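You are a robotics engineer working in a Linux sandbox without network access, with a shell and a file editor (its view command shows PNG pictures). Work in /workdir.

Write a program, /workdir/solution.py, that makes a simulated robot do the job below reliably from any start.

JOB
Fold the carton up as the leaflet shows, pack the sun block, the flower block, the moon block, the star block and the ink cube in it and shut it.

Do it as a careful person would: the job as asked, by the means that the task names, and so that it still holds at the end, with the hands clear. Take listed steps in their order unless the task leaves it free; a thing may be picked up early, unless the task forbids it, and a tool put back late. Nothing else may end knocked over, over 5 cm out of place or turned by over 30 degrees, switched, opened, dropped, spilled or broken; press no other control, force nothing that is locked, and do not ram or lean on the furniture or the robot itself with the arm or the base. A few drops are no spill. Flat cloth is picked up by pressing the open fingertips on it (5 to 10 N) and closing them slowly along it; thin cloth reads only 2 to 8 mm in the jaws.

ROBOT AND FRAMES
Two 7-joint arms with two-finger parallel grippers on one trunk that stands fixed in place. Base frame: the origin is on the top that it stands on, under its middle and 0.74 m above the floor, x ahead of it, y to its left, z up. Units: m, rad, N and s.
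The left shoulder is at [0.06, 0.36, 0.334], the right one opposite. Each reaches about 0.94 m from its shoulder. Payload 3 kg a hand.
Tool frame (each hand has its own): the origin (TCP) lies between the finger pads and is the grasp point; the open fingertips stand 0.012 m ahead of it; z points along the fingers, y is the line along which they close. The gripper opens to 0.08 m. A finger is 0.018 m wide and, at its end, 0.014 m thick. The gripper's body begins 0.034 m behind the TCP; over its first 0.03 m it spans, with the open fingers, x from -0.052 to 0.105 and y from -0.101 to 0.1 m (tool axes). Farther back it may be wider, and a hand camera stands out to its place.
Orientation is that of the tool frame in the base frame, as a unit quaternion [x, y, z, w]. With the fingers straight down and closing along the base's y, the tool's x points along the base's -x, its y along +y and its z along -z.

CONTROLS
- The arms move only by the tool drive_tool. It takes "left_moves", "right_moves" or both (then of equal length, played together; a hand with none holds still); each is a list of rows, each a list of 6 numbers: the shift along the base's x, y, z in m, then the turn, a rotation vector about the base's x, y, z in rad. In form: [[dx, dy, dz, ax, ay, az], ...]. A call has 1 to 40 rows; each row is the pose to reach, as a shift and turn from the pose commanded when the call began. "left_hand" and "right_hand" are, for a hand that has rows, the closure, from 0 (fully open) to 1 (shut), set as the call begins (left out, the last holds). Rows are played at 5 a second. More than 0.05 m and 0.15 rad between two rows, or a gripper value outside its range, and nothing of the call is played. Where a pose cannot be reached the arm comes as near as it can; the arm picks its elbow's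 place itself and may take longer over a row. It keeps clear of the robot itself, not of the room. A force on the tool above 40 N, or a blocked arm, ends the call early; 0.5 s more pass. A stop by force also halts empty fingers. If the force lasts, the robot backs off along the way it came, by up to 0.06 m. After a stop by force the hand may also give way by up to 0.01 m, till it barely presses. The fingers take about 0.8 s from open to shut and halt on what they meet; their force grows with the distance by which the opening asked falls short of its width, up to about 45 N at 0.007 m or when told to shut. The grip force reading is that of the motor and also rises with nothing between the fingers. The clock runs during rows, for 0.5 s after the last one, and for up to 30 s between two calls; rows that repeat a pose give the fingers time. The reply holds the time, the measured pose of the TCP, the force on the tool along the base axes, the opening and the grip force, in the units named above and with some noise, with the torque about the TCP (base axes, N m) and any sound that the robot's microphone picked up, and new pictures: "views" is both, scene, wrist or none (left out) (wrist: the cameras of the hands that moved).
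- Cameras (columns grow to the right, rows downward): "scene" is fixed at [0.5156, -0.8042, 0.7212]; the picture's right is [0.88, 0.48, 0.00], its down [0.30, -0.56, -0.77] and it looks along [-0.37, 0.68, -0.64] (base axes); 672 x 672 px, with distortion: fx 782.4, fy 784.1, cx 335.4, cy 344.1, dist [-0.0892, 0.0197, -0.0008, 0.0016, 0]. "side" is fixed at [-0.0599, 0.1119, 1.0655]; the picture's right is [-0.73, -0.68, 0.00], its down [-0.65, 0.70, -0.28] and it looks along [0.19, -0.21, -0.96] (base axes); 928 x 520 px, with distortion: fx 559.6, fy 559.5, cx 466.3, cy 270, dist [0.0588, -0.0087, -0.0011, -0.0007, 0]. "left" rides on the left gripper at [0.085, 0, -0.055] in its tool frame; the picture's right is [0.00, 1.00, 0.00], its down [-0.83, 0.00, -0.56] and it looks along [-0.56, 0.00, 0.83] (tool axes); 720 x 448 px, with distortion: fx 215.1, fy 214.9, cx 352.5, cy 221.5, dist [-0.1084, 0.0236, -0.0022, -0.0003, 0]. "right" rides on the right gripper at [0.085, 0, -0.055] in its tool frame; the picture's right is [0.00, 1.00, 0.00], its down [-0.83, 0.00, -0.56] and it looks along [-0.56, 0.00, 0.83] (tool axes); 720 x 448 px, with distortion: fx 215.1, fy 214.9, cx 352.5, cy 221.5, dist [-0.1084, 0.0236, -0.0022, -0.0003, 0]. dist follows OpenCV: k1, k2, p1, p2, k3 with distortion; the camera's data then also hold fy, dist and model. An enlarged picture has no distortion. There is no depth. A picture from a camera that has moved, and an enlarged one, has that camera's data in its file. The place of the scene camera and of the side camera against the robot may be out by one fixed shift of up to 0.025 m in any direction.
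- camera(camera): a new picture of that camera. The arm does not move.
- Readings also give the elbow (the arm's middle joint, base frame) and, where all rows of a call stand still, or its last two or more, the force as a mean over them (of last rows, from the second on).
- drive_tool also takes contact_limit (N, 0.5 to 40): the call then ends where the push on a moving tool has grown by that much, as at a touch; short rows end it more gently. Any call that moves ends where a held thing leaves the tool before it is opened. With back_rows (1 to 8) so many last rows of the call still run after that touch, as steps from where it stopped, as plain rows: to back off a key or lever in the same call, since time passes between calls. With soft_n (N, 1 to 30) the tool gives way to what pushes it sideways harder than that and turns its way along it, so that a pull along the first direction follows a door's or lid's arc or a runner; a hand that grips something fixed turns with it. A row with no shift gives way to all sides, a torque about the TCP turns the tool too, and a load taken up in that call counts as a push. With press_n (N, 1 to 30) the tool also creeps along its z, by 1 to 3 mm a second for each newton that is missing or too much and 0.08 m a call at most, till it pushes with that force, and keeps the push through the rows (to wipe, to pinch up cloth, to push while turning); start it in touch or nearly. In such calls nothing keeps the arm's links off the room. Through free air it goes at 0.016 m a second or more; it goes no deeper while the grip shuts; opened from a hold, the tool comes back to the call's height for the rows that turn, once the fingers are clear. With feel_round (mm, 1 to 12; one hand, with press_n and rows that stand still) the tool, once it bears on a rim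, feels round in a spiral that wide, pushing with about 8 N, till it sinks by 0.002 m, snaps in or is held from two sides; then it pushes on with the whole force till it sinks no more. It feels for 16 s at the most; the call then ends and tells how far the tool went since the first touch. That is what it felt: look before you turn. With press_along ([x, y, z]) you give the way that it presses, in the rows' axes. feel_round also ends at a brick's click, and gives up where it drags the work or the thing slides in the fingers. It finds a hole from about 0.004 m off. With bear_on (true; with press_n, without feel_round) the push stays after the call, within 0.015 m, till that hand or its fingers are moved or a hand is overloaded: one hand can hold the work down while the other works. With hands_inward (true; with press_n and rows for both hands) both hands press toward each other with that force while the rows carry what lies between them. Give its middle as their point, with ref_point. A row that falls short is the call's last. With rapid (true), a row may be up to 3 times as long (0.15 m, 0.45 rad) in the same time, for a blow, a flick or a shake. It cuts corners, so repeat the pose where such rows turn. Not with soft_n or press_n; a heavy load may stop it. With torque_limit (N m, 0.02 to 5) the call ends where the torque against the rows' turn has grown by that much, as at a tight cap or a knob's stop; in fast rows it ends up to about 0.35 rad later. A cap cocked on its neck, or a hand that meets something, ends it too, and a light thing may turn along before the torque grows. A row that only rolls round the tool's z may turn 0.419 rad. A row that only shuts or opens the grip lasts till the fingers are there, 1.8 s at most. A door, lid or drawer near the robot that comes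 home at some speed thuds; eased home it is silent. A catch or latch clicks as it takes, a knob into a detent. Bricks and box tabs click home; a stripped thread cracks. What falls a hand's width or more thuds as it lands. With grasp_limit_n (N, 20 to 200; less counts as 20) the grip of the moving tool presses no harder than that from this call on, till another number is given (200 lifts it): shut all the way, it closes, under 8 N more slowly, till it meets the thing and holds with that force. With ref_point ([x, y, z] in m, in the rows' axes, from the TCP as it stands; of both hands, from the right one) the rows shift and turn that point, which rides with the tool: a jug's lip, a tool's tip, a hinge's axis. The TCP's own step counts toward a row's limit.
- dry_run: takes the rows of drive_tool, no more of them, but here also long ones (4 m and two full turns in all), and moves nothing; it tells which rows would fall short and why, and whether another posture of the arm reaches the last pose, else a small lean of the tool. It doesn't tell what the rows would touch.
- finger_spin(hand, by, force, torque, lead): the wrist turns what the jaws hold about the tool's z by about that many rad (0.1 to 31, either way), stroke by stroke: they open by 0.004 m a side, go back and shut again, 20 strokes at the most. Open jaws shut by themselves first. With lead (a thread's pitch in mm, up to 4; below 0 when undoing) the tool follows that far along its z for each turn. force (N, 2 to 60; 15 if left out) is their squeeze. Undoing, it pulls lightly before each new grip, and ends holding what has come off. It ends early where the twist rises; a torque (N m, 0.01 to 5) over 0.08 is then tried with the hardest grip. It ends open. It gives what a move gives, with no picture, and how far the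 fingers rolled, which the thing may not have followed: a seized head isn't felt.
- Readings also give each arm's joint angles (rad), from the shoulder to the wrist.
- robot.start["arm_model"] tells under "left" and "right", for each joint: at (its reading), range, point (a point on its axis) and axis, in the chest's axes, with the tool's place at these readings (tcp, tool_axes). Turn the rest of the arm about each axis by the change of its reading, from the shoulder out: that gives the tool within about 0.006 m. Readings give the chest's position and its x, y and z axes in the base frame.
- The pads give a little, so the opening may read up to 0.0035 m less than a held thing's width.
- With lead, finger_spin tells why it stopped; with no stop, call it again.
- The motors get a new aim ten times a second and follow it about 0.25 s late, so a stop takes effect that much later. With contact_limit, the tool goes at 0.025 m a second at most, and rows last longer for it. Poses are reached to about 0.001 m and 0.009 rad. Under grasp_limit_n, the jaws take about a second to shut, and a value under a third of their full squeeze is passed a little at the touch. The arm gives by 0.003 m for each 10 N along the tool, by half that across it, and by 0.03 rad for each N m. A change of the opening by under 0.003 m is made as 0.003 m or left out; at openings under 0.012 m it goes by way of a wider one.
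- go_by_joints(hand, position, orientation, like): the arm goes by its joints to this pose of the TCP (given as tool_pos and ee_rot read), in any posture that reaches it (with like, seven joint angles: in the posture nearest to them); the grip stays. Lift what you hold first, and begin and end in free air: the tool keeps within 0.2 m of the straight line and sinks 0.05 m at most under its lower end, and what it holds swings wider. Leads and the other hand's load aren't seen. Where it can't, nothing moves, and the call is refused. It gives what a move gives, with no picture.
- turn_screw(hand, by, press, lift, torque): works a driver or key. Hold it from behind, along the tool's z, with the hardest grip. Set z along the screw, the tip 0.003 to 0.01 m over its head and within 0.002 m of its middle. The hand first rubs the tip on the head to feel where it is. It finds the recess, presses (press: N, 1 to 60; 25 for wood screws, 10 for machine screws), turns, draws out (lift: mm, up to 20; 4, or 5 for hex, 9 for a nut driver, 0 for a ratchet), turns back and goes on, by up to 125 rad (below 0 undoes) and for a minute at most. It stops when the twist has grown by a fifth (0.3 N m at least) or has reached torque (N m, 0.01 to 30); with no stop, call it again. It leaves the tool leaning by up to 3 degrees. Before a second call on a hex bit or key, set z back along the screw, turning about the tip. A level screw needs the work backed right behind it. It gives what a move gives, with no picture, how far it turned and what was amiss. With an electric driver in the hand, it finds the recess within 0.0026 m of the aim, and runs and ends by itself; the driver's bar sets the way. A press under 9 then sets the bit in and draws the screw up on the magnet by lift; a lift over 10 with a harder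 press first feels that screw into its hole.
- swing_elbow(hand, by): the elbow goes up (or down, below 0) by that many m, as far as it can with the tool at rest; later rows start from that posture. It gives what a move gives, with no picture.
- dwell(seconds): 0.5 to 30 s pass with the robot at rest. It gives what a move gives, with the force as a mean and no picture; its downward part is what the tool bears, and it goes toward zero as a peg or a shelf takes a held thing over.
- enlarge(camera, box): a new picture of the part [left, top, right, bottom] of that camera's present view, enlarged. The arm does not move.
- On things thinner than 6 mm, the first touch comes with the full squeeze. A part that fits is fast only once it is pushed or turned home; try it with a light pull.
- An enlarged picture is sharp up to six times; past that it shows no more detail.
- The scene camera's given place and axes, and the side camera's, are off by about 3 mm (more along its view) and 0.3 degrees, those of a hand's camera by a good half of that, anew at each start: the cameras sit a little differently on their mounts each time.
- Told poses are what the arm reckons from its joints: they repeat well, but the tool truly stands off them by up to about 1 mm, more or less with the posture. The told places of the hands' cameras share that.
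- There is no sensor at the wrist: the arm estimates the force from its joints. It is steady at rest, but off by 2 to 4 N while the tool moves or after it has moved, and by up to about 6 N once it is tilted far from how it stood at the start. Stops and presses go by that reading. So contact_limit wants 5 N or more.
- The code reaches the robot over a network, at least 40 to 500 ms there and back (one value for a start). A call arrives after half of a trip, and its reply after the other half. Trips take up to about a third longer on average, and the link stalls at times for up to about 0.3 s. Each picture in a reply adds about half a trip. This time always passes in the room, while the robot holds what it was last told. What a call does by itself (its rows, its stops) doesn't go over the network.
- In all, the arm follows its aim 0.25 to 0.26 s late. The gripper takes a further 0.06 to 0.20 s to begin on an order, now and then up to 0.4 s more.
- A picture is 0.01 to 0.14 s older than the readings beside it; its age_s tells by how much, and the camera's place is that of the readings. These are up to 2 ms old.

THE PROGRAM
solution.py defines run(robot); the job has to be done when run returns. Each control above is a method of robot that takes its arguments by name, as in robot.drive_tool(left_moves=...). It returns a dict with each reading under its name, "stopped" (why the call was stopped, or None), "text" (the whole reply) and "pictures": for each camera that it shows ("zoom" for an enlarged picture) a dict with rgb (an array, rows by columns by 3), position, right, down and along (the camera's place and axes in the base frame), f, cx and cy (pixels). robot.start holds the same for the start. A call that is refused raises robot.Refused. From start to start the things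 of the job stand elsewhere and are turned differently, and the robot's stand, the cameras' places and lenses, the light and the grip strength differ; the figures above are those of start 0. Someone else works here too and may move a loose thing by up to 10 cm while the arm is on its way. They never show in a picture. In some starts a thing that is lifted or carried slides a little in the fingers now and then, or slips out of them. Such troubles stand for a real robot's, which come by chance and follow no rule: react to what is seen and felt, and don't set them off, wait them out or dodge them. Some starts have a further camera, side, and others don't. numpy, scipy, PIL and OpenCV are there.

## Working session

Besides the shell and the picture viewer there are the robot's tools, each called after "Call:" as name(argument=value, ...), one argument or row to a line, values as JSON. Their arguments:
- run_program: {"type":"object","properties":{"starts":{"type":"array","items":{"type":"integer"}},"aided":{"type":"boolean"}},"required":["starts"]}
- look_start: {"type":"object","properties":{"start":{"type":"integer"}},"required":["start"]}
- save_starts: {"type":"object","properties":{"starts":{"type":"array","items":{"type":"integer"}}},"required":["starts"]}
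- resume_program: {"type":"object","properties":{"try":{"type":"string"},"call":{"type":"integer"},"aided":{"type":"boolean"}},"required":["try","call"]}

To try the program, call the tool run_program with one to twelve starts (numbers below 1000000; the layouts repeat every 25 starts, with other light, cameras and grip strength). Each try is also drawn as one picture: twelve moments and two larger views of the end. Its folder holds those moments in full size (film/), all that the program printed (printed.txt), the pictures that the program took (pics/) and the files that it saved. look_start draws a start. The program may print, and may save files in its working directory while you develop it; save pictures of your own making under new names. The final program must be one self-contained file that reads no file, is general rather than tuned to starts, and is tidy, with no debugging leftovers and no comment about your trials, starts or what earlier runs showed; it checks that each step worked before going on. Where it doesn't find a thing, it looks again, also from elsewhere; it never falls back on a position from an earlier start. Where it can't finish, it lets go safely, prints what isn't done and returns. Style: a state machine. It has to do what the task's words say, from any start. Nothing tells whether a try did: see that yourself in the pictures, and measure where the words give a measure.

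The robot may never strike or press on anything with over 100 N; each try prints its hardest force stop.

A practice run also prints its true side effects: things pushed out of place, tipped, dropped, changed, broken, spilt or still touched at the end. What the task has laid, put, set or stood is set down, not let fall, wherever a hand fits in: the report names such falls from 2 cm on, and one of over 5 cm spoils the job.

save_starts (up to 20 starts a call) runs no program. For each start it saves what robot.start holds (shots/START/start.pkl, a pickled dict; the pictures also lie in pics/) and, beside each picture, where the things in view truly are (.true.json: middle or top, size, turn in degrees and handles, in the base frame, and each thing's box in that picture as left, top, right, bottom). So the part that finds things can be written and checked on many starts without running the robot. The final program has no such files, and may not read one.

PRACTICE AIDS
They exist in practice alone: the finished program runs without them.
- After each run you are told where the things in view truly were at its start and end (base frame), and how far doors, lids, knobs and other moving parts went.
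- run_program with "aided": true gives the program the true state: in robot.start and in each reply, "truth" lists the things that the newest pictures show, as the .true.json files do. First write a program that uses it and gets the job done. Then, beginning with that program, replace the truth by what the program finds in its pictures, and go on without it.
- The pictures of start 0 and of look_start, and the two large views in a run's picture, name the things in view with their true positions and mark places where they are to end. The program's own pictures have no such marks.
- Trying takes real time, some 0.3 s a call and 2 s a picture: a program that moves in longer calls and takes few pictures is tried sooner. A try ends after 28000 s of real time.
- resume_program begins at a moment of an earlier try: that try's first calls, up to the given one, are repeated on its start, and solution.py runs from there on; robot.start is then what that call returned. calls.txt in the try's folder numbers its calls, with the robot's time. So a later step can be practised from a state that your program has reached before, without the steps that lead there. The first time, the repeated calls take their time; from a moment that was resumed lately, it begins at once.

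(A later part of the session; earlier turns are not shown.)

```bash
cd /workdir; ls; wc -l src/*.py; cat src/a_base.py
```

```text
__pycache__
bak
chk.py
dev
fk
jq
lg
lv
lw
mk
mont.py
mx
my
mz.py
parts.py
pics
r1.py
rect.py
runs
shots
sm
solution.py
src
start0
sub.py
tape.py
tm.py
top.py
truths.py
v
  313 src/a_base.py
  182 src/b_view.py
  138 src/c2_eyes.py
  248 src/c_model.py
  449 src/d_steps.py
  170 src/e_job.py
   98 src/z_dev.py
 1598 total
"""Folds a mailer carton, packs five blocks in it and shuts it.

Lengths are in mm and angles in degrees. All work is planned with the lid lying
toward the right arm; where it lies the other way, the whole scene is mirrored.

Carton axes: the origin is the middle of the base, v runs toward the lid and u
along the hinges of the front and the back. "Near" is the side wall at +u, which
faces the robot, and "far" is the one at -u.
"""
import re
from collections import Counter, namedtuple
from contextlib import suppress

import cv2
import numpy as np
from scipy.spatial.transform import Rotation

UP = np.array([0.0, 0.0, 1.0])
HANDS = ("left", "right")
ARM_BASE = {"left": np.array([60.0, 360.0]), "right": np.array([60.0, -360.0])}
TIP = 13.1          # the fingertips stand this far ahead of the TCP
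FINGER = 9.5        # half the width of a finger
FINGER_END = 14.0   # thickness of a finger at its end
FULLY_OPEN = 80.0

# Joint angles from which a move keeps clear of the other arm, the mast and the joints' limits.
POSTURES = {
    "squeeze near": [1.0, 0.2, 0.4, 2.4, -0.15, 0.6, 1.55],
    "squeeze far": [0.0, -0.1, 0.6, 2.7, 0.1, 0.5, 0.5],
    "hold lid": [0.2, -0.35, 0.6, 3.0, 0.45, 0.5, -1.2],
    "hold front": [0.3, -0.3, 0.6, 3.0, 0.4, 0.5, -1.35],
    "near front ear": [1.8, -0.25, -0.5, 2.9, -0.35, 0.7, 1.35],
    "near back ear": [0.55, -0.4, 0.8, 2.9, 0.1, 0.9, 1.2],
    "near wall": [0.5, -0.2, 0.8, 2.8, 0.1, 0.7, -1.8],
    "hold wall": [0.8, 0.0, 0.0, 2.7, 1.1, 0.4, -2.0],
    "raise front": [1.2, -0.1, -0.4, 2.9, 0.6, 0.2, -1.3],
    "roll front": [1.5, 0.0, -0.4, 2.9, 0.2, 0.2, 0.9],
    "rock": [0.2, 0.5, 0.9, 2.2, -0.7, 1.3, -0.2],
    "flap": [1.0, -0.6, -0.7, 2.9, -0.6, 0.8, 0.5],
    "pick": [0.3, 0.35, 1.1, 2.2, -0.45, 0.85, 0.05],
    "lid": [-0.3, -0.5, 1.0, 2.8, 0.6, 0.7, -1.6],
    "stop": [0.3, -0.1, 0.5, 2.7, 0.4, 0.4, -0.9],
    "tuck": [0.6, 0.1, 0.4, 2.9, 0.3, 0.0, -0.6],
}

Pose = namedtuple("Pose", "position axes")


class Trouble(Exception):
    """A step cannot go on as planned."""


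# ---------------------------------------------------------------- geometry

def sin(degrees):
    return np.sin(np.radians(degrees))


def cos(degrees):
    return np.cos(np.radians(degrees))


def bearing(vector):
    return np.degrees(np.arctan2(vector[1], vector[0]))


def wrapped(degrees, period=360):
    return (degrees + period / 2) % period - period / 2


def turn(axis, degrees):
    axis = np.asarray(axis, float)
    return cv2.Rodrigues(axis / np.linalg.norm(axis) * np.radians(degrees))[0]


def down(azimuth, lean=0.0, toward=None):
    """Tool axes with the fingers down and the camera toward an azimuth; the wrist may lean toward another."""
    toward = azimuth if toward is None else toward
    upright = turn(UP, azimuth) @ np.diag([1.0, -1.0, -1.0])
    return turn([-sin(toward), cos(toward), 0], lean) @ upright


def upright(x, y, z, azimuth):
    return Pose(np.array([x, y, z], float), down(azimuth))


def raised(pose, by):
    return Pose(pose.position + by * UP, pose.axes)


class Place(namedtuple("Place", "x y yaw")):
    """Where a thing lies on the table, and with that its own axes u, v, z."""

    @property
    def axes(self):
        return turn(UP, self.yaw)

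    def point(self, local):
        return np.asarray(local, float) @ self.axes.T + [self.x, self.y, 0.0]

    def local(self, point):
        return (np.asarray(point, float) - [self.x, self.y, 0.0]) @ self.axes

    def tool(self, local, azimuth, lean=0.0, toward=None, touch=(0.0, 0.0)):
        """The pose that brings the point `touch` (tool x, y) of the fingertips to a point of the thing."""
        axes = down(self.yaw + azimuth, lean, None if toward is None else self.yaw + toward)
        return Pose(self.point(local) - axes @ [*touch, TIP], axes)

    def near(self, other, distance, angle):
        return np.hypot(self.x - other.x, self.y - other.y) < distance and abs(wrapped(self.yaw - other.yaw)) < angle


# ---------------------------------------------------------------- the robot

class Arms:
    """The robot in mm and degrees, seen in a mirror if `mirrored` is set."""

    REST = {"left": upright(380, 300, 330, 170), "right": upright(350, -480, 330, 170)}
    PARK = upright(330, 660, 360, 228)
    CLEAR = 140.0   # above this height a hand may swing by its joints

    def __init__(self, robot):
        self.robot = robot
        self.reply = robot.start
        self.mirrored = False
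        self.clicks = 0
        self.held = {}      # the width of what each hand holds
        self.aim = {hand: self.pose(hand) for hand in HANDS}
        self.cameras = {}

    def calibrate(self):
        """Finds how each hand's camera sits on its mount; the fingertips have to be in plain view."""
        for hand in HANDS:
            view, pose = View(self.robot.camera(camera=hand)["pictures"][hand]), self.pose(hand)
            self.cameras[hand] = view, pose, mount_error(view, pose, self.opening(hand))

    def mirror(self):
        self.mirrored = not self.mirrored
        self.aim = {hand: self.pose(hand) for hand in HANDS}

    def _real(self, hand):
        return HANDS[1 - HANDS.index(hand)] if self.mirrored else hand

    @property
    def _flip(self):
        return np.diag([1.0, -1.0 if self.mirrored else 1.0, 1.0])

    def _call(self, control, **arguments):
        try:
            self.reply = control(**arguments)
        except self.robot.Refused as refusal:
            raise Trouble(str(refusal)) from refusal
        self.clicks += self.reply.get("heard", "").count("click")

    def pose(self, hand):
        name, flip = self._real(hand), self._flip
        axes = Rotation.from_quat(self.reply[name + "_ee_rot"]).as_matrix()
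        return Pose(flip @ self.reply[name + "_tool_pos"] * 1000, flip @ axes @ flip)

    def opening(self, hand):
        return self.reply[self._real(hand) + "_opening"] * 1000

    def force(self, hand):
        return self._flip @ self.reply[self._real(hand) + "_wrist_force"]

    def go(self, left=None, right=None, step=30.0, hold=0, opening=None, swivel=7.5, **options):
        """Moves one hand or both in straight lines through a pose or a list of poses.

        A row is `step` long and turns by `swivel` at the most, and `hold` rows stand still at the end.
        Returns False if a contact_limit ended the move.
        """
        ways = {hand: way if isinstance(way, list) else [way]
                for hand, way in zip(HANDS, (left, right)) if way is not None}
        rows = self._rows(ways, step, swivel)
        rows += rows[-1:] * hold
        setbacks = 0
        while rows:
            self._play(rows[:40], opening or {}, options)
            stopped, short = self.reply["stopped"], re.search(r"out of reach.*?row (\d+)", self.reply["text"])
            self.aim.update({hand: self.pose(hand) for hand in ways} if stopped or short else rows[:40][-1])
            if any(self.opening(hand) < width / 2 for hand, width in self.held.items()):
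                raise Trouble("what was held slipped from the fingers")
            if stopped and "left the tool" not in stopped:
                if "contact_limit" in options:
                    return False
                raise Trouble(stopped)
            if not (stopped or short):
                rows = rows[40:]
                continue
            setbacks += 1
            if setbacks > 2:
                raise Trouble(stopped or "a pose was out of reach")
            if short:
                self.lift_elbows(*ways)
            done = max(0, int((short or re.search(r"row (\d+)", stopped + " row 1"))[1]) - 1)
            rows = self._rows({hand: [row[hand] for row in rows[done:]] for hand in ways}, step, swivel)
        return True

    def _play(self, rows, opening, options):
        flip, call = self._flip, dict(options)
        for hand in rows[0]:
            start = self.aim[hand]
            call[self._real(hand) + "_moves"] = [
                [*(flip @ (row[hand].position - start.position) / 1000).tolist(),
                 *Rotation.from_matrix(flip @ row[hand].axes @ start.axes.T @ flip).as_rotvec().tolist()]
                for row in rows]
            if hand in opening:
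                call[self._real(hand) + "_hand"] = 1 - float(opening[hand]) / FULLY_OPEN
                self.held.pop(hand, None)
        self._call(self.robot.drive_tool, **call)

    def _rows(self, ways, step, swivel):
        rows, last = [], {hand: self.aim[hand] for hand in ways}
        for index in range(max(map(len, ways.values()))):
            goal = {hand: way[min(index, len(way) - 1)] for hand, way in ways.items()}
            shift = {hand: goal[hand].position - last[hand].position for hand in ways}
            twist = {hand: Rotation.from_matrix(goal[hand].axes @ last[hand].axes.T).as_rotvec() for hand in ways}
            count = max(1, *(np.linalg.norm(shift[hand]) / step for hand in ways),
                        *(np.degrees(np.linalg.norm(twist[hand])) / swivel for hand in ways))
            for share in np.linspace(0, 1, int(np.ceil(count - 1e-6)) + 1)[1:]:
                rows.append({hand: Pose(last[hand].position + share * shift[hand],
                                        Rotation.from_rotvec(share * twist[hand]).as_matrix() @ last[hand].axes)
                             for hand in ways})
            last = goal
        return rows

    def move(self, hand, way, opening=None, **options):
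        return self.go(**{hand: way}, opening=None if opening is None else {hand: opening}, **options)

    def jaws(self, hand, opening):
        """Sets the fingers, waits for them and returns the opening that they reached."""
        self.move(hand, self.aim[hand], opening, hold=4)
        return self.opening(hand)

    def grasp(self, hand, least, most, pose=None):
        """Shuts the fingers, on the way to a pose if one is given, on something of a width between two limits."""
        self.move(hand, pose or self.aim[hand], 0, hold=5)
        if not least < self.opening(hand) < most:
            raise Trouble("the fingers missed what they were to hold")
        self.held[hand] = self.opening(hand)

    def swing(self, hand, pose, posture=None):
        """Goes to a pose in free air by the joints, with the elbow straight up unless a posture is named."""
        side = 1 if hand == "right" else -1
        heading = bearing(pose.position[:2] - ARM_BASE[hand])
        roll = wrapped(side * (heading - bearing(pose.axes[:, 0]) + 180) + 45) - 45
        like = POSTURES[posture] if posture else np.radians([side * heading, 0, 0, 145, 0, 40, roll]).tolist()
        flip = self._flip
        self._call(self.robot.go_by_joints, hand=self._real(hand), position=(flip @ pose.position / 1000).tolist(),
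                   orientation=Rotation.from_matrix(flip @ pose.axes @ flip).as_quat().tolist(), like=like)
        if self.reply["stopped"]:
            self.aim[hand] = self.pose(hand)
            raise Trouble(self.reply["stopped"])
        self.aim[hand] = pose

    def rise(self, hand, height=CLEAR):
        lack = height - self.aim[hand].position[2]
        if lack > 5:
            self.move(hand, raised(self.aim[hand], lack), step=40)

    def arrive(self, hand, pose, opening=None, posture=None):
        """Comes down to a pose from above."""
        self.rise(hand)
        self.swing(hand, raised(pose, max(0.0, self.CLEAR - pose.position[2])), posture)
        self.move(hand, pose, opening, hold=2)

    def rest(self, *hands):
        for hand in hands:
            if np.linalg.norm(self.aim[hand].position - self.REST[hand].position) > 5:
                self.rise(hand)
                self.swing(hand, self.REST[hand])

    def park_left(self):
        """Swings the left arm far aside, which leaves the whole table to the right one."""
        if self.aim["left"] is not self.PARK:
            self.rest("left")
            self.swing("left", self.PARK)

    def lift_elbows(self, *hands):
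        for hand in hands:
            self._call(self.robot.swing_elbow, hand=self._real(hand), by=0.15)

    def wait(self, seconds):
        self._call(self.robot.dwell, seconds=seconds)

    def back_off(self):
        """Lets go of whatever the hands hold and takes them up and away."""
        self.held.clear()
        busy = [hand for hand in HANDS if self.aim[hand].position[2] < 300]
        for hand in busy:
            with suppress(Trouble):
                self.jaws(hand, min(FULLY_OPEN, self.opening(hand) + 20))
                pose = self.aim[hand]
                self.move(hand, Pose(pose.position - 45 * pose.axes[:, 2], pose.axes), step=12)
        for hand in 2 * busy[::-1]:
            with suppress(Trouble):
                self.rest(hand)

    def picture(self, hand, points=None):
        """A picture of a hand's camera, enlarged on some points if they are given."""
        name, now = self._real(hand), self.pose(hand)
        first, then, shift = self.cameras[name]
        if points is None:
            return View(self.robot.camera(camera=name)["pictures"][name], self._flip, shift)
        height, width = first.rgb.shape[:2]
        pixels = first.project((points - now.position) @ now.axes @ self._flip @ then.axes.T + then.position)
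        low, high = np.clip([pixels.min(0), pixels.max(0)], 0, [width, height])
        half = np.array([width, height]) / 2 * max(0.2, *((high - low) / [width, height]))
        middle = np.clip((low + high) / 2, half, [width, height] - half)
        box = np.r_[middle - half, middle + half].round().astype(int).tolist()
        return View(self.robot.enlarge(camera=name, box=box)["pictures"]["zoom"], self._flip, shift)
```

```bash
cd /workdir; cat src/d_steps.py
```

```text
# ---------------------------------------------------------------- the job

SIDES_PLACE = Place(252, -120, 180)
EARS_PLACE = {FRONT: Place(260, -40, 180), BACK: Place(278, -12, 180)}
FRONT_PLACE = Place(262, -115, 180)
WINGS_PLACE = Place(252, 55, 180)
ROCK_PLACE = Place(255, -40, 185)
PACK_PLACE = Place(280, -50, 195)
PACK_PLACE_AT_EDGE = Place(262, -25, 198)
TRAY_ASIDE = Place(193, 212, 0)
LEAFLET_ASIDE_X = 440.0
BOX_END_X = 192.0
SPOTS = ((-28, -36), (28, -36), (-28, 0), (28, 0), (0, 36), (-28, 38), (28, 38))
SIDE_HAND = {NEAR: "left", FAR: "right"}
CREASE_TIME = 10.0  # seconds for which a fold is held beyond its angle

Pair = namedtuple("Pair", "names hinge length v opening lean overfold rest")
SIDE_PAIR = Pair(SIDES, SIDE_HINGE, WALL, 20, 48, 0, 141, 80)
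WING_PAIR = Pair(WINGS, WING_HINGE, WING, 200, 16, 4, 162, 90)


def free_spot(packed):
    """A spot on the floor of the box with room for a block and the fingers."""
    return max(SPOTS, key=lambda spot: min(room_to_grip(Place(*spot, 90), packed), -5))


class Hands:
    """The moves that fold and pack the carton. Each acts on the carton where it was last seen."""

    def __init__(self, arms, carton):
        self.arms = arms
        self.carton = carton
        self.table_end = np.inf

    def at(self, *args, **kwargs):
        return self.carton.place.tool(*args, **kwargs)

    # -- making room

    def slide_leaflet(self, now, goal):
        """Takes the leaflet by a top corner, so that the wrist keeps off what is behind it, and slides it."""
        def grip(place):
            reach = LEAFLET_SLOPE - 25
            spot = place.point((reach * sin(LEAFLET_LEAN) + 2, LEAFLET_WIDTH / 2 - 28, reach * cos(LEAFLET_LEAN)))
            axes = place.axes @ turn((cos(LEAFLET_LEAN), 0, -sin(LEAFLET_LEAN)), -55) @ down(90, LEAFLET_LEAN, 0)
            return Pose(spot - TIP * axes[:, 2], axes)

        def clear(pose):
            back = pose.position - 55 * pose.axes[:, 2]
            return [Pose(back, pose.axes), Pose(back + [-60, 20, 70], pose.axes)]

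        arms = self.arms
        beside, above = clear(grip(now))
        arms.arrive("left", above, 40)
        arms.go(left=beside)
        if not arms.go(left=grip(now), step=8, contact_limit=8):
            raise Trouble("the fingers met the leaflet too early")
        arms.grasp("left", 0.5, 10)
        arms.go(left=grip(goal), step=6, swivel=2, hold=1, contact_limit=12)
        arms.jaws("left", 40)
        arms.go(left=clear(arms.aim["left"]), step=15)

    def slide_tray(self, now, goal, blocks):
        """Takes the tray by its rim, between the blocks, and slides it over the table."""
        taken = [now.local([block.x, block.y, 0])[:2] for block in blocks]
        along = max(range(-40, 100, 5), key=lambda u: min(
            [45, *(np.linalg.norm(spot - [u, -TRAY[1] / 2 + 8]) for spot in taken)]) - abs(u - 30) / 20)

        def grip(place, z=5.5):
            return place.tool((along, -TRAY[1] / 2 + 1.5, z), 0)

        arms = self.arms
        arms.arrive("right", grip(now, 32), 18)
        if not arms.go(right=grip(now), step=5, contact_limit=6):
            raise Trouble("the fingers met something on the tray")
        arms.grasp("right", 0.5, 10)
        arms.go(right=grip(goal), step=8, swivel=2, hold=1)
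        arms.jaws("right", 18)

    def drag_blank(self, goal):
        """Presses on the flat blank and drags it toward a place.

        Fingers that are pushed ahead dig in, so they trail behind the wrist and never move away from their arm's base.
        """
        def reach(hand, point):
            return np.linalg.norm(point[:2] - ARM_BASE[hand])

        now, arms = self.carton.place, self.arms
        spot = max(-106, goal.x - self.table_end + 18), -58, 0
        start, end = now.point(spot), goal.point(spot)
        hand = min(HANDS if reach("right", start) > 350 else ["left"], key=lambda hand: reach(hand, end) - reach(hand, start))
        end[:2] = ARM_BASE[hand] + (end[:2] - ARM_BASE[hand]) * min(1, (reach(hand, start) + 3) / reach(hand, end))
        lean = 26 if end[0] > start[0] else 0

        def fingers(point, yaw, z):
            return Place(*point[:2], yaw).tool((0, 0, z), 0, lean, 180, (-FINGER, 0))

        # The fingers creep on the card, so they go a little farther than the blank is to go.
        end += (end - start) * (0.04 + 2 / max(10, np.linalg.norm(end - start)))
        twist = wrapped(goal.yaw - now.yaw)
        arms.rest(*set(HANDS) - {hand})
        arms.arrive(hand, fingers(start, now.yaw, 12), FULLY_OPEN)
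        arms.move(hand, fingers(start, now.yaw, -3), step=2, hold=2)
        arms.move(hand, fingers(end, now.yaw + 1.1 * twist + np.clip(twist, -3, 3), -3), step=3.5, swivel=1.5, hold=2, contact_limit=24)
        dragged = Place(*arms.aim[hand].position[:2], bearing(arms.aim[hand].axes[:, 1]) + 90)
        self.carton.place = Place(*dragged.point(np.negative(spot))[:2], dragged.yaw)
        arms.move(hand, raised(arms.aim[hand], 10), step=4)

    def take_wall(self, v, lean=0, toward=None, z=32, posture=None):
        """Pinches the far wall with the right hand; returns the grip's pose as a function of place and height."""
        def grip(place, height=z, u=-SIDE_HINGE):
            return place.tool((u, v, height), 90, lean, toward)

        place, slant = self.carton.place, 35 * cos(self.carton.angle["far side"])
        self.arms.arrive("right", grip(place, 70, -SIDE_HINGE - slant), 30, posture)
        if not self.arms.go(right=grip(place, z, -SIDE_HINGE - slant), step=8, contact_limit=8):
            raise Trouble("a finger came down on the side wall")
        self.arms.grasp("right", 0.5, 8, grip(place))
        return grip

    def carry(self, goal):
        grip = self.take_wall(20)
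        self.arms.go(right=grip(goal, 33), step=10, swivel=3, hold=1)
        self.carton.place = goal
        self.arms.jaws("right", 30)

    # -- side walls and lid wings

    def fold_pair(self, pair, goal=None):
        """Folds up two flaps that lie flat opposite each other, one hand at each."""
        arms, edge = self.arms, pair.hinge + pair.length
        table = {NEAR: 0.0, FAR: 0.0}

        def finger(side, u, z, lean=0.0):
            return self.at((side * u, pair.v, z + table[side]), 0, lean, 0 if side == NEAR else 180, (-side * FINGER, 0))

        def both(points, step, lead=0.0, **options):
            """Under load the far arm yields upward and the near one downward, which `lead` makes up for."""
            arms.go(**{hand: [finger(side, u, z + side * lead * min(1, z / 10), lean) for u, z, lean in points]
                       for side, hand in SIDE_HAND.items()}, step=step, hold=1, **options)

        def one(side, points, step):
            arms.move(SIDE_HAND[side], [finger(side, *point) for point in points], step=step, hold=1)

        def span():
            return np.linalg.norm(arms.pose("left").position - arms.pose("right").position)

        def on_edge(angle, bite, lean):
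            reach = pair.length - bite
            return pair.hinge + reach * cos(angle) + 0.7 * sin(angle), max(0.5, reach * sin(angle) - 4.5), lean

        def under(angle, bite):
            return (pair.hinge + pair.length * cos(angle) + 1.5 * sin(angle) - bite,
                    min(pair.length - 9, pair.length * sin(angle) - 10), pair.lean)

        def over(angle):
            reach = pair.length - 10
            return (pair.hinge + reach * cos(angle) + 1.5 * sin(angle), 1.5 + reach * sin(angle) - 1.5 * cos(angle),
                    np.interp(angle, [90, 140], [pair.lean, 15]))

        arms.arrive("left", finger(NEAR, 115, 125), pair.opening, "squeeze near")
        arms.arrive("right", finger(FAR, 135, 125), pair.opening, "squeeze far")
        both([(edge + 6, 35, 0), (edge + 6, 4, 0)], 20)
        both([(edge + 6, -2, 0)], 1, contact_limit=30)
        table = {side: arms.pose(hand).position[2] - TIP for side, hand in SIDE_HAND.items()}

        # Between the fingers the edges centre the blank, and they rise with them.
        both([(edge + 6, 0.3, -3), (edge + 2, 0.3, -3), (edge, 0, -3), (edge - 2, -0.3, -3), (edge - 2, 6, -3)], 3)
        if goal:
            self.carton.place = goal
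            arms.go(left=finger(NEAR, edge - 2, 6, -3), right=finger(FAR, edge - 2, 6, -3), step=8, swivel=2, hold=1)
        both([(edge - 2, 15.5, -3)], 3, lead=1.5)
        flat = span()
        for bite in (6, 8, 10, 12, 13.5):
            both([(edge - bite, 15.5, -3)], 2, lead=1.5)
            if flat - span() > 5:
                break
        else:
            both([(edge - 2, 10, -3), (edge + 6, 4, -3)], 3)
            raise Trouble("the flaps did not give at their creases")

        # Taken anew from lower down, both are creased halfway, so that a finger fits under each.
        arms.wait(2)
        both([(edge - 4, 11, -3), (edge + 2, 7, -3), (edge + 4, 4, -3), (edge + 4, 0.5, -3)], 3)
        both([on_edge(*point) for point in ((8, 2, -3), (12, 4, -3), (18, 6, -3), (24, 6, -3),
                                            (30, 5, -2), (37, 5, 0), (45, 5, 2))], 3, lead=1)
        arms.wait(2)
        both([on_edge(35, 4, 2), on_edge(28, 2, 2), on_edge(22, 0, 2), on_edge(20, -5, 2),
              (edge + 4, 4, 2), (edge - 2.5, 6, 2)], 5)

        # One after the other is folded well past upright, against the other hand.
        # Beyond the table's edge the far finger reaches below the crease, so that the blank cannot tip.
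        overhangs = self.carton.place.x + pair.hinge > self.table_end + 10
        foot = (pair.hinge, -4) if overhangs else (pair.hinge + 3, 8)
        for side in (FAR, NEAR):
            one(side, [under(*point) for point in ((27, 3), (32, 4), (38, 4), (45, 3), (55, 2), (65, 2), (75, 2), (90, 2))], 5)
            one(side, [over(angle) for angle in np.linspace(105, pair.overfold, 6)], 7)
            arms.wait(CREASE_TIME)
            one(side, [over(angle) for angle in np.linspace(pair.overfold - 15, 95, 5)]
                + [(pair.hinge + 14, pair.length - 9, pair.lean)], 10)
            if side == FAR:
                one(side, [(pair.hinge + 14, 20, 10), (pair.hinge + 14, foot[1], 18), (*foot, 18)], 7)
        self.carton.angle.update(dict.fromkeys(pair.names, pair.rest))
        arms.go(left=finger(NEAR, 100, 80), right=finger(FAR, 100, 80, 10))

    # -- ears

    def ear_pose(self, side, end, angle, off=0.0, lift=0.0):
        """Shut fingers against the outside of an ear that stands at an angle; end is -1 in front and 1 behind."""
        along = np.array([-side * sin(angle), end * cos(angle), 0])
        outward = np.array([side * cos(angle), end * sin(angle), 0])
        azimuth = end * side * np.clip(angle, 0 if end > 0 else 12 if side == NEAR else 30, 180 if side == NEAR else 50)
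        back = np.interp(angle, [0, 45, 90], (23, 17, 10) if end > 0 else (12, 6, 0)) if side == NEAR else 0
        lean = 4 * outward - back * along
        axes = down(azimuth, np.linalg.norm(lean), bearing(lean))
        corners = SHUT_FINGERS @ axes.T
        height = 20 - corners[:, 2].min()
        corners = corners[corners[:, 2] + height < 50]
        depth = corners @ outward
        contact = np.average(corners, 0, np.exp(-depth / 1.5))
        spot = [side * 82, end * 68, height + lift] + (40 - contact @ along) * along + (1.5 + off - depth.min()) * outward
        place = self.carton.place
        return Pose(place.point(spot), place.axes @ axes)

    def fold_ears(self, end, sides):
        """One hand folds the ears of one end while the other holds the blank down at the other end."""
        arms = self.arms
        folder, holder = ("left", "right") if end < 0 else ("right", "left")
        spot, azimuth, posture = ((-38, 128), 90, "hold lid") if end < 0 else ((0, -140), -110, "hold front")
        arms.rest(folder)
        arms.arrive(holder, self.at((*spot, 8), azimuth), 56, posture)
        arms.move(holder, self.at((*spot, -3), azimuth), step=2, hold=1)
        for side in sides:
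            def pose(angle, **more):
                return self.ear_pose(side, end, angle, **more)

            off = 14 + 75 * max(0.0, cos(self.carton.angle[SIDE_NAME[side]]) - 0.1) + (10 if side == NEAR and end > 0 else 0)
            arms.arrive(folder, pose(0, off=off, lift=42), 0, EARS[end][side] if side == NEAR else None)
            arms.move(folder, pose(0, off=off), step=15)
            arms.move(folder, [pose(angle) for angle in np.linspace(0, 156, 15)], step=10, hold=1)
            arms.wait(CREASE_TIME)
            arms.move(folder, [pose(angle) for angle in np.linspace(146, 80, 6)]
                      + [pose(75, off=4), pose(75, off=4, lift=42)], step=12)
            self.carton.angle[EARS[end][side]] = 88
        if end > 0:
            above, *push = (self.at((u, 50, z), 170, 15, 270) for u, z in ((116, 64), (116, 38), (91, 38), (104, 38), (104, 64)))
            arms.swing("right", raised(above, 70), "near wall")
            arms.go(right=[above, *push], step=12)
        arms.move(holder, raised(arms.aim[holder], 60))

    # -- front wall

    def on_inner_wall(self, u, angle):
        """A point near the end of the inner wall, bent by an angle over the upright front wall."""
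        return u, -FRONT_HINGE + 42 * sin(angle) - 1.5 * cos(angle), 50 + 42 * cos(angle) + 1.5 * sin(angle)

    def straddle(self, v, z, y, lean=0):
        """The left hand across the front wall, with the point that is y behind the middle of its fingers at (v, z)."""
        return self.at((10, v, z), 0, lean, -90, (0, -y))

    def raise_front(self):
        """Creases the front wall upright and the inner wall over the ears, and lets them spring back halfway."""
        arms = self.arms

        def under(angle, bite, lean):
            return self.at((-55, -FRONT_HINGE - FRONT_LENGTH * cos(angle) - 1.5 * sin(angle) + 12 * sin(lean) + bite,
                            1.5 + FRONT_LENGTH * sin(angle) - 12 * cos(lean)), -90, lean, -90, (-FINGER, 0))

        def creasing(angle):
            return self.at(self.on_inner_wall(-45, angle), -90, 3 + angle / 6, -90, (-FINGER, 0))

        # The right hand lifts the carton a little, so that a left finger gets under the front edge.
        grip = self.take_wall(44, 25, 90, posture="hold wall")
        place = self.carton.place = FRONT_PLACE
        arms.go(right=grip(place, 46), step=8, swivel=3, hold=1)
        arms.arrive("left", under(9, -14, 15), 0, "raise front")
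        arms.go(left=under(9, 3.5, 15), step=3, hold=1)
        arms.go(left=[under(13, 4, 15), under(18, 4, 15)], right=[grip(place, 38), grip(place, 29.5)], step=3, hold=1)
        arms.go(left=[under(*point) for point in ((25, 3, 15), (32, 3, 15), (40, 3, 15), (50, 2, 12), (60, 2, 8),
                                                  (70, 1, 5), (75, 1, 4), (80, 1, 3), (85, 1, 3), (90, 0, 3))], step=4, hold=1)
        arms.go(left=[creasing(angle) for angle in (5, 15, 30, 45, 60, 75, 90)], step=5, hold=1)
        arms.wait(5)
        arms.go(left=[creasing(angle) for angle in (70, 50, 30, 10)] + [under(angle, -3, 10) for angle in (80, 65, 50)], step=12)
        arms.go(left=raised(under(50, -20, 10), 30), right=grip(place, 31.5))
        self.carton.angle.update({"front wall": 50, "wall top": 50, "inner wall": 5})

    def roll_front(self):
        """Rolls the inner wall over the ears: the open left hand pushes it in with one finger and straddles both walls."""
        arms, gap = self.arms, 46
        outside = gap / 2 + FINGER_END
        arms.swing("left", self.straddle(-125, 110, outside), "roll front")
        arms.move("left", self.straddle(-125, 85, outside, 6), gap)
        arms.go(left=[self.straddle(-108, 78, outside, 12), self.straddle(-85, 87, outside, 15)]
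                + [self.straddle(*self.on_inner_wall(0, angle)[1:], outside, lean)
                   for angle, lean in ((15, 18), (30, 22), (45, 28), (52, 34))], step=8)

        # The wall is set upright while the inner wall still slopes upward, or that would drag an ear in with it.
        arms.go(left=[self.straddle(v, z, -gap / 2, lean) for v, z, lean in
                      ((-85, 46, 36), (-74.5, 44, 36), (-74, 42, 24), (-74, 38, 12), (-74, 21, 12))], step=4, swivel=4, hold=3)
        arms.move("right", raised(arms.aim["right"], 1.5), 32, hold=3)
        arms.go(right=[self.at((-SIDE_HINGE, 60, 66), 90, 25, 90), self.at((-125, 90, 90), 90, 15, 90)])
        self.squeeze_front()

    def retake_front(self):
        """Straddles a front wall that is rolled in but not latched."""
        self.arms.arrive("left", self.straddle(-64, 75, 0), 70, "roll front")
        self.arms.go(left=self.straddle(-64, 30, 0), step=8, contact_limit=10)
        self.squeeze_front()

    def squeeze_front(self):
        """Works the inner wall upright by squeezes, and with the fingers still round it presses the tabs in with the palm."""
        arms = self.arms
        for gap, z in ((36, 25), (28, 21), (22, 17), (28, 11)):
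            arms.move("left", self.straddle(-74.4, z, -gap / 2), gap, step=5, hold=2)
        for _ in range(12):
            arms.move("left", self.straddle(-74.4, 12, -4.5), 0, hold=4)
            if arms.opening("left") < 11:
                arms.jaws("left", 13)
                arms.go(left=self.straddle(-70, 1.5, 0), step=1.5, hold=2, contact_limit=25)
            if arms.clicks >= 2:
                break
            arms.move("left", self.straddle(-72, 11, -12), 28, hold=3)
        arms.move("left", self.straddle(-69, 14, 0), 50, hold=3)
        arms.go(left=self.straddle(-69, 80, 0))
        self.press_front()

    def press_front(self):
        self.arms.move("left", self.at((0, -68, 70), 0), 0, hold=3)
        self.arms.go(left=self.at((0, -68, 56), 0), step=10)
        self.arms.go(left=self.at((0, -68, 45), 0), step=1.5, hold=3)
        self.arms.go(left=self.at((0, -68, 70), 0))

    # -- back wall and lid flap

    def fold_back(self):
        """Creases the back wall by rocking the box back onto it, while the lid lies on the table."""
        arms = self.arms
        grip = self.take_wall(-33, 33, 270, 31, "rock")
        level, hinge = grip(ROCK_PLACE), ROCK_PLACE.point((0, BACK_HINGE, 1.5))

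        def rocked(angle):
            tilt = turn(ROCK_PLACE.axes[:, 0], -angle)
            return Pose(hinge + tilt @ (level.position - hinge), tilt @ level.axes)

        arms.go(right=[rocked(angle) for angle in np.linspace(0, 75, 12)], step=12, hold=2)
        arms.wait(CREASE_TIME)
        arms.go(right=[rocked(angle) for angle in np.linspace(68, 0, 11)], step=15, hold=2)
        self.carton.place = PACK_PLACE if PACK_PLACE.x + 60 < self.table_end else PACK_PLACE_AT_EDGE
        self.carton.angle["back wall"] = 28
        arms.go(right=grip(self.carton.place), step=10, swivel=3, hold=1)
        arms.jaws("right", 28)

    def fold_flap(self):
        """Takes the flap at the end of the raised lid and turns it about its crease."""
        arms = self.arms
        crease = self.carton.flap_crease()
        slope = self.carton.angle["back wall"] + self.carton.angle["lid"] + self.carton.angle["flap"]

        def grip(angle, reach=15):
            return self.at((-25, crease[1] + reach * cos(angle), crease[2] + reach * sin(angle)), 0, 90 - angle, 90)

        first, last = max(slope, 62), self.carton.angle["back wall"] + self.carton.angle["lid"] + 117
        arms.swing("right", grip(90, 90), "flap")
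        arms.move("right", grip(first, 65), FULLY_OPEN)
        arms.go(right=grip(first), step=15)
        arms.grasp("right", 0.5, 8)
        arms.go(right=[grip(angle) for angle in np.linspace(first, last, 13)[1:]], swivel=5, hold=1)
        arms.wait(CREASE_TIME)
        arms.go(right=[grip(angle) for angle in np.linspace(last, last - 43, 5)[1:]], swivel=5, hold=1)
        self.carton.angle["flap"] = 68
        arms.jaws("right", 56)
        arms.go(right=grip(last - 43, 70))

    # -- blocks

    def pack(self, block, spot):
        arms, box = self.arms, self.carton.place
        grip = block.tool((0, 0, 12), 0, pick_lean(block, box))
        arms.move("right", raised(grip, 24), 48)
        if not arms.go(right=grip, step=8, contact_limit=8):
            raise Trouble("a finger came down on a block")
        arms.grasp("right", 15, 45)

        # The block stays low until it has to pass over the front wall.
        way = [raised(grip, 26), self.at((spot[0], -116, 38), 90, 12), self.at((spot[0], -104, 70), 90, 12)]
        if box.local(grip.position)[1] > -150:
            way = [raised(grip, 62)]
        arms.go(right=way + [self.at((*spot, z), 90, 12) for z in (70, 38)], step=24)
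        arms.go(right=self.at((*spot, 11.5), 90, 12), step=5, hold=1, contact_limit=12)
        arms.jaws("right", 38)
        arms.go(right=self.at((*spot, 62), 90, 12))
        arms.lift_elbows("right")

    # -- lid

    def shut(self):
        """The right hand brings the lid down; the left keeps the box from sliding and then tucks the flap in."""
        arms = self.arms

        def behind(angle, u, gap=0):
            reach = WALL + LID
            return self.at((u, BACK_HINGE + reach * cos(angle) + 11 + gap, reach * sin(angle) - 16.5), 90)

        def on_lid(angle, reach=40, lean=10, u=-20):
            return self.at((u, BACK_HINGE - reach * cos(angle) + 1.5 * sin(angle), 50.4 + reach * sin(angle) + 1.5 * cos(angle)),
                           90, lean, 90, (-FINGER, 0))

        def stop(v, z):
            return self.at((-105, v, z), 270, 12, 270, (-FINGER, 0))

        def tuck(v, z, u=15):
            return self.at((u, v, z), 270, 8, 270, (-FINGER, 0))

        slope = self.carton.angle["back wall"]
        arms.arrive("right", self.at((-45, 100, 170), 90), 44, "lid")
        arms.go(right=[self.at((-45, 250, 160), 90), behind(slope, -40, 14)])
        arms.rest("left")
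        arms.swing("left", stop(-60, 160), "stop")
        arms.move("left", stop(-82, 62), FULLY_OPEN)
        arms.go(left=[stop(-82, 22), stop(-74.5, 22)], step=10, hold=1)
        arms.go(right=[behind(angle, np.interp(angle, [60, 80], [-40, -30])) for angle in np.linspace(slope, 88, 7)], step=15, hold=1)
        arms.go(right=[on_lid(*point) for point in ((86, 115, 12, -30), (78, 105, 15, -30), (74, 88, 15, -30), (67, 84, 15, -30),
                                                    (60, 78, 15, -25), (55, 60, 14), (53, 40, 12))], step=10, hold=1)
        arms.go(right=[on_lid(angle) for angle in (47, 42, 35, 30)], step=5, hold=1)
        arms.go(left=[stop(-92, 24), stop(-108, 67)], step=10, hold=1)
        arms.go(right=[on_lid(25), on_lid(20)], step=5, hold=1)
        arms.swing("left", tuck(-108, 70, -20), "tuck")
        arms.move("left", tuck(-95, 67), 64)
        arms.go(left=tuck(-58, 67), step=4, hold=1)
        arms.go(right=[on_lid(angle) for angle in (17, 14, 11)], left=[tuck(-59, z) for z in (63, 60, 58)], step=1.5, hold=1)
        arms.go(left=[tuck(-100, 66), tuck(-115, 80, -10)], step=10)
        arms.go(right=[on_lid(angle) for angle in (8, 4, 0)], step=2, hold=1)
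        self.carton.angle.update({"back wall": 89, "lid": 92, "flap": 88})
        arms.wait(CREASE_TIME)
        arms.go(right=[on_lid(10), self.at((-25, 90, 120), 90)], step=10)

    def push_box(self, by):
        """Pushes the shut box toward the robot with open fingers against its far wall."""
        def fingers(u, z=15):
            return self.at((u, 0, z), 0, 15, 180, (FINGER, 0))

        wall = -SIDE_HINGE - 1.5
        self.arms.arrive("right", fingers(wall - 10, 70), FULLY_OPEN)
        self.arms.go(right=fingers(wall - 10), step=15)
        self.arms.go(right=fingers(wall + by), step=6, hold=1)
        self.arms.go(right=[fingers(wall + by - 10), fingers(wall + by - 10, 70)], step=15)
        self.carton.place = Place(*self.carton.place.point((by, 0, 0))[:2], self.carton.place.yaw)
```

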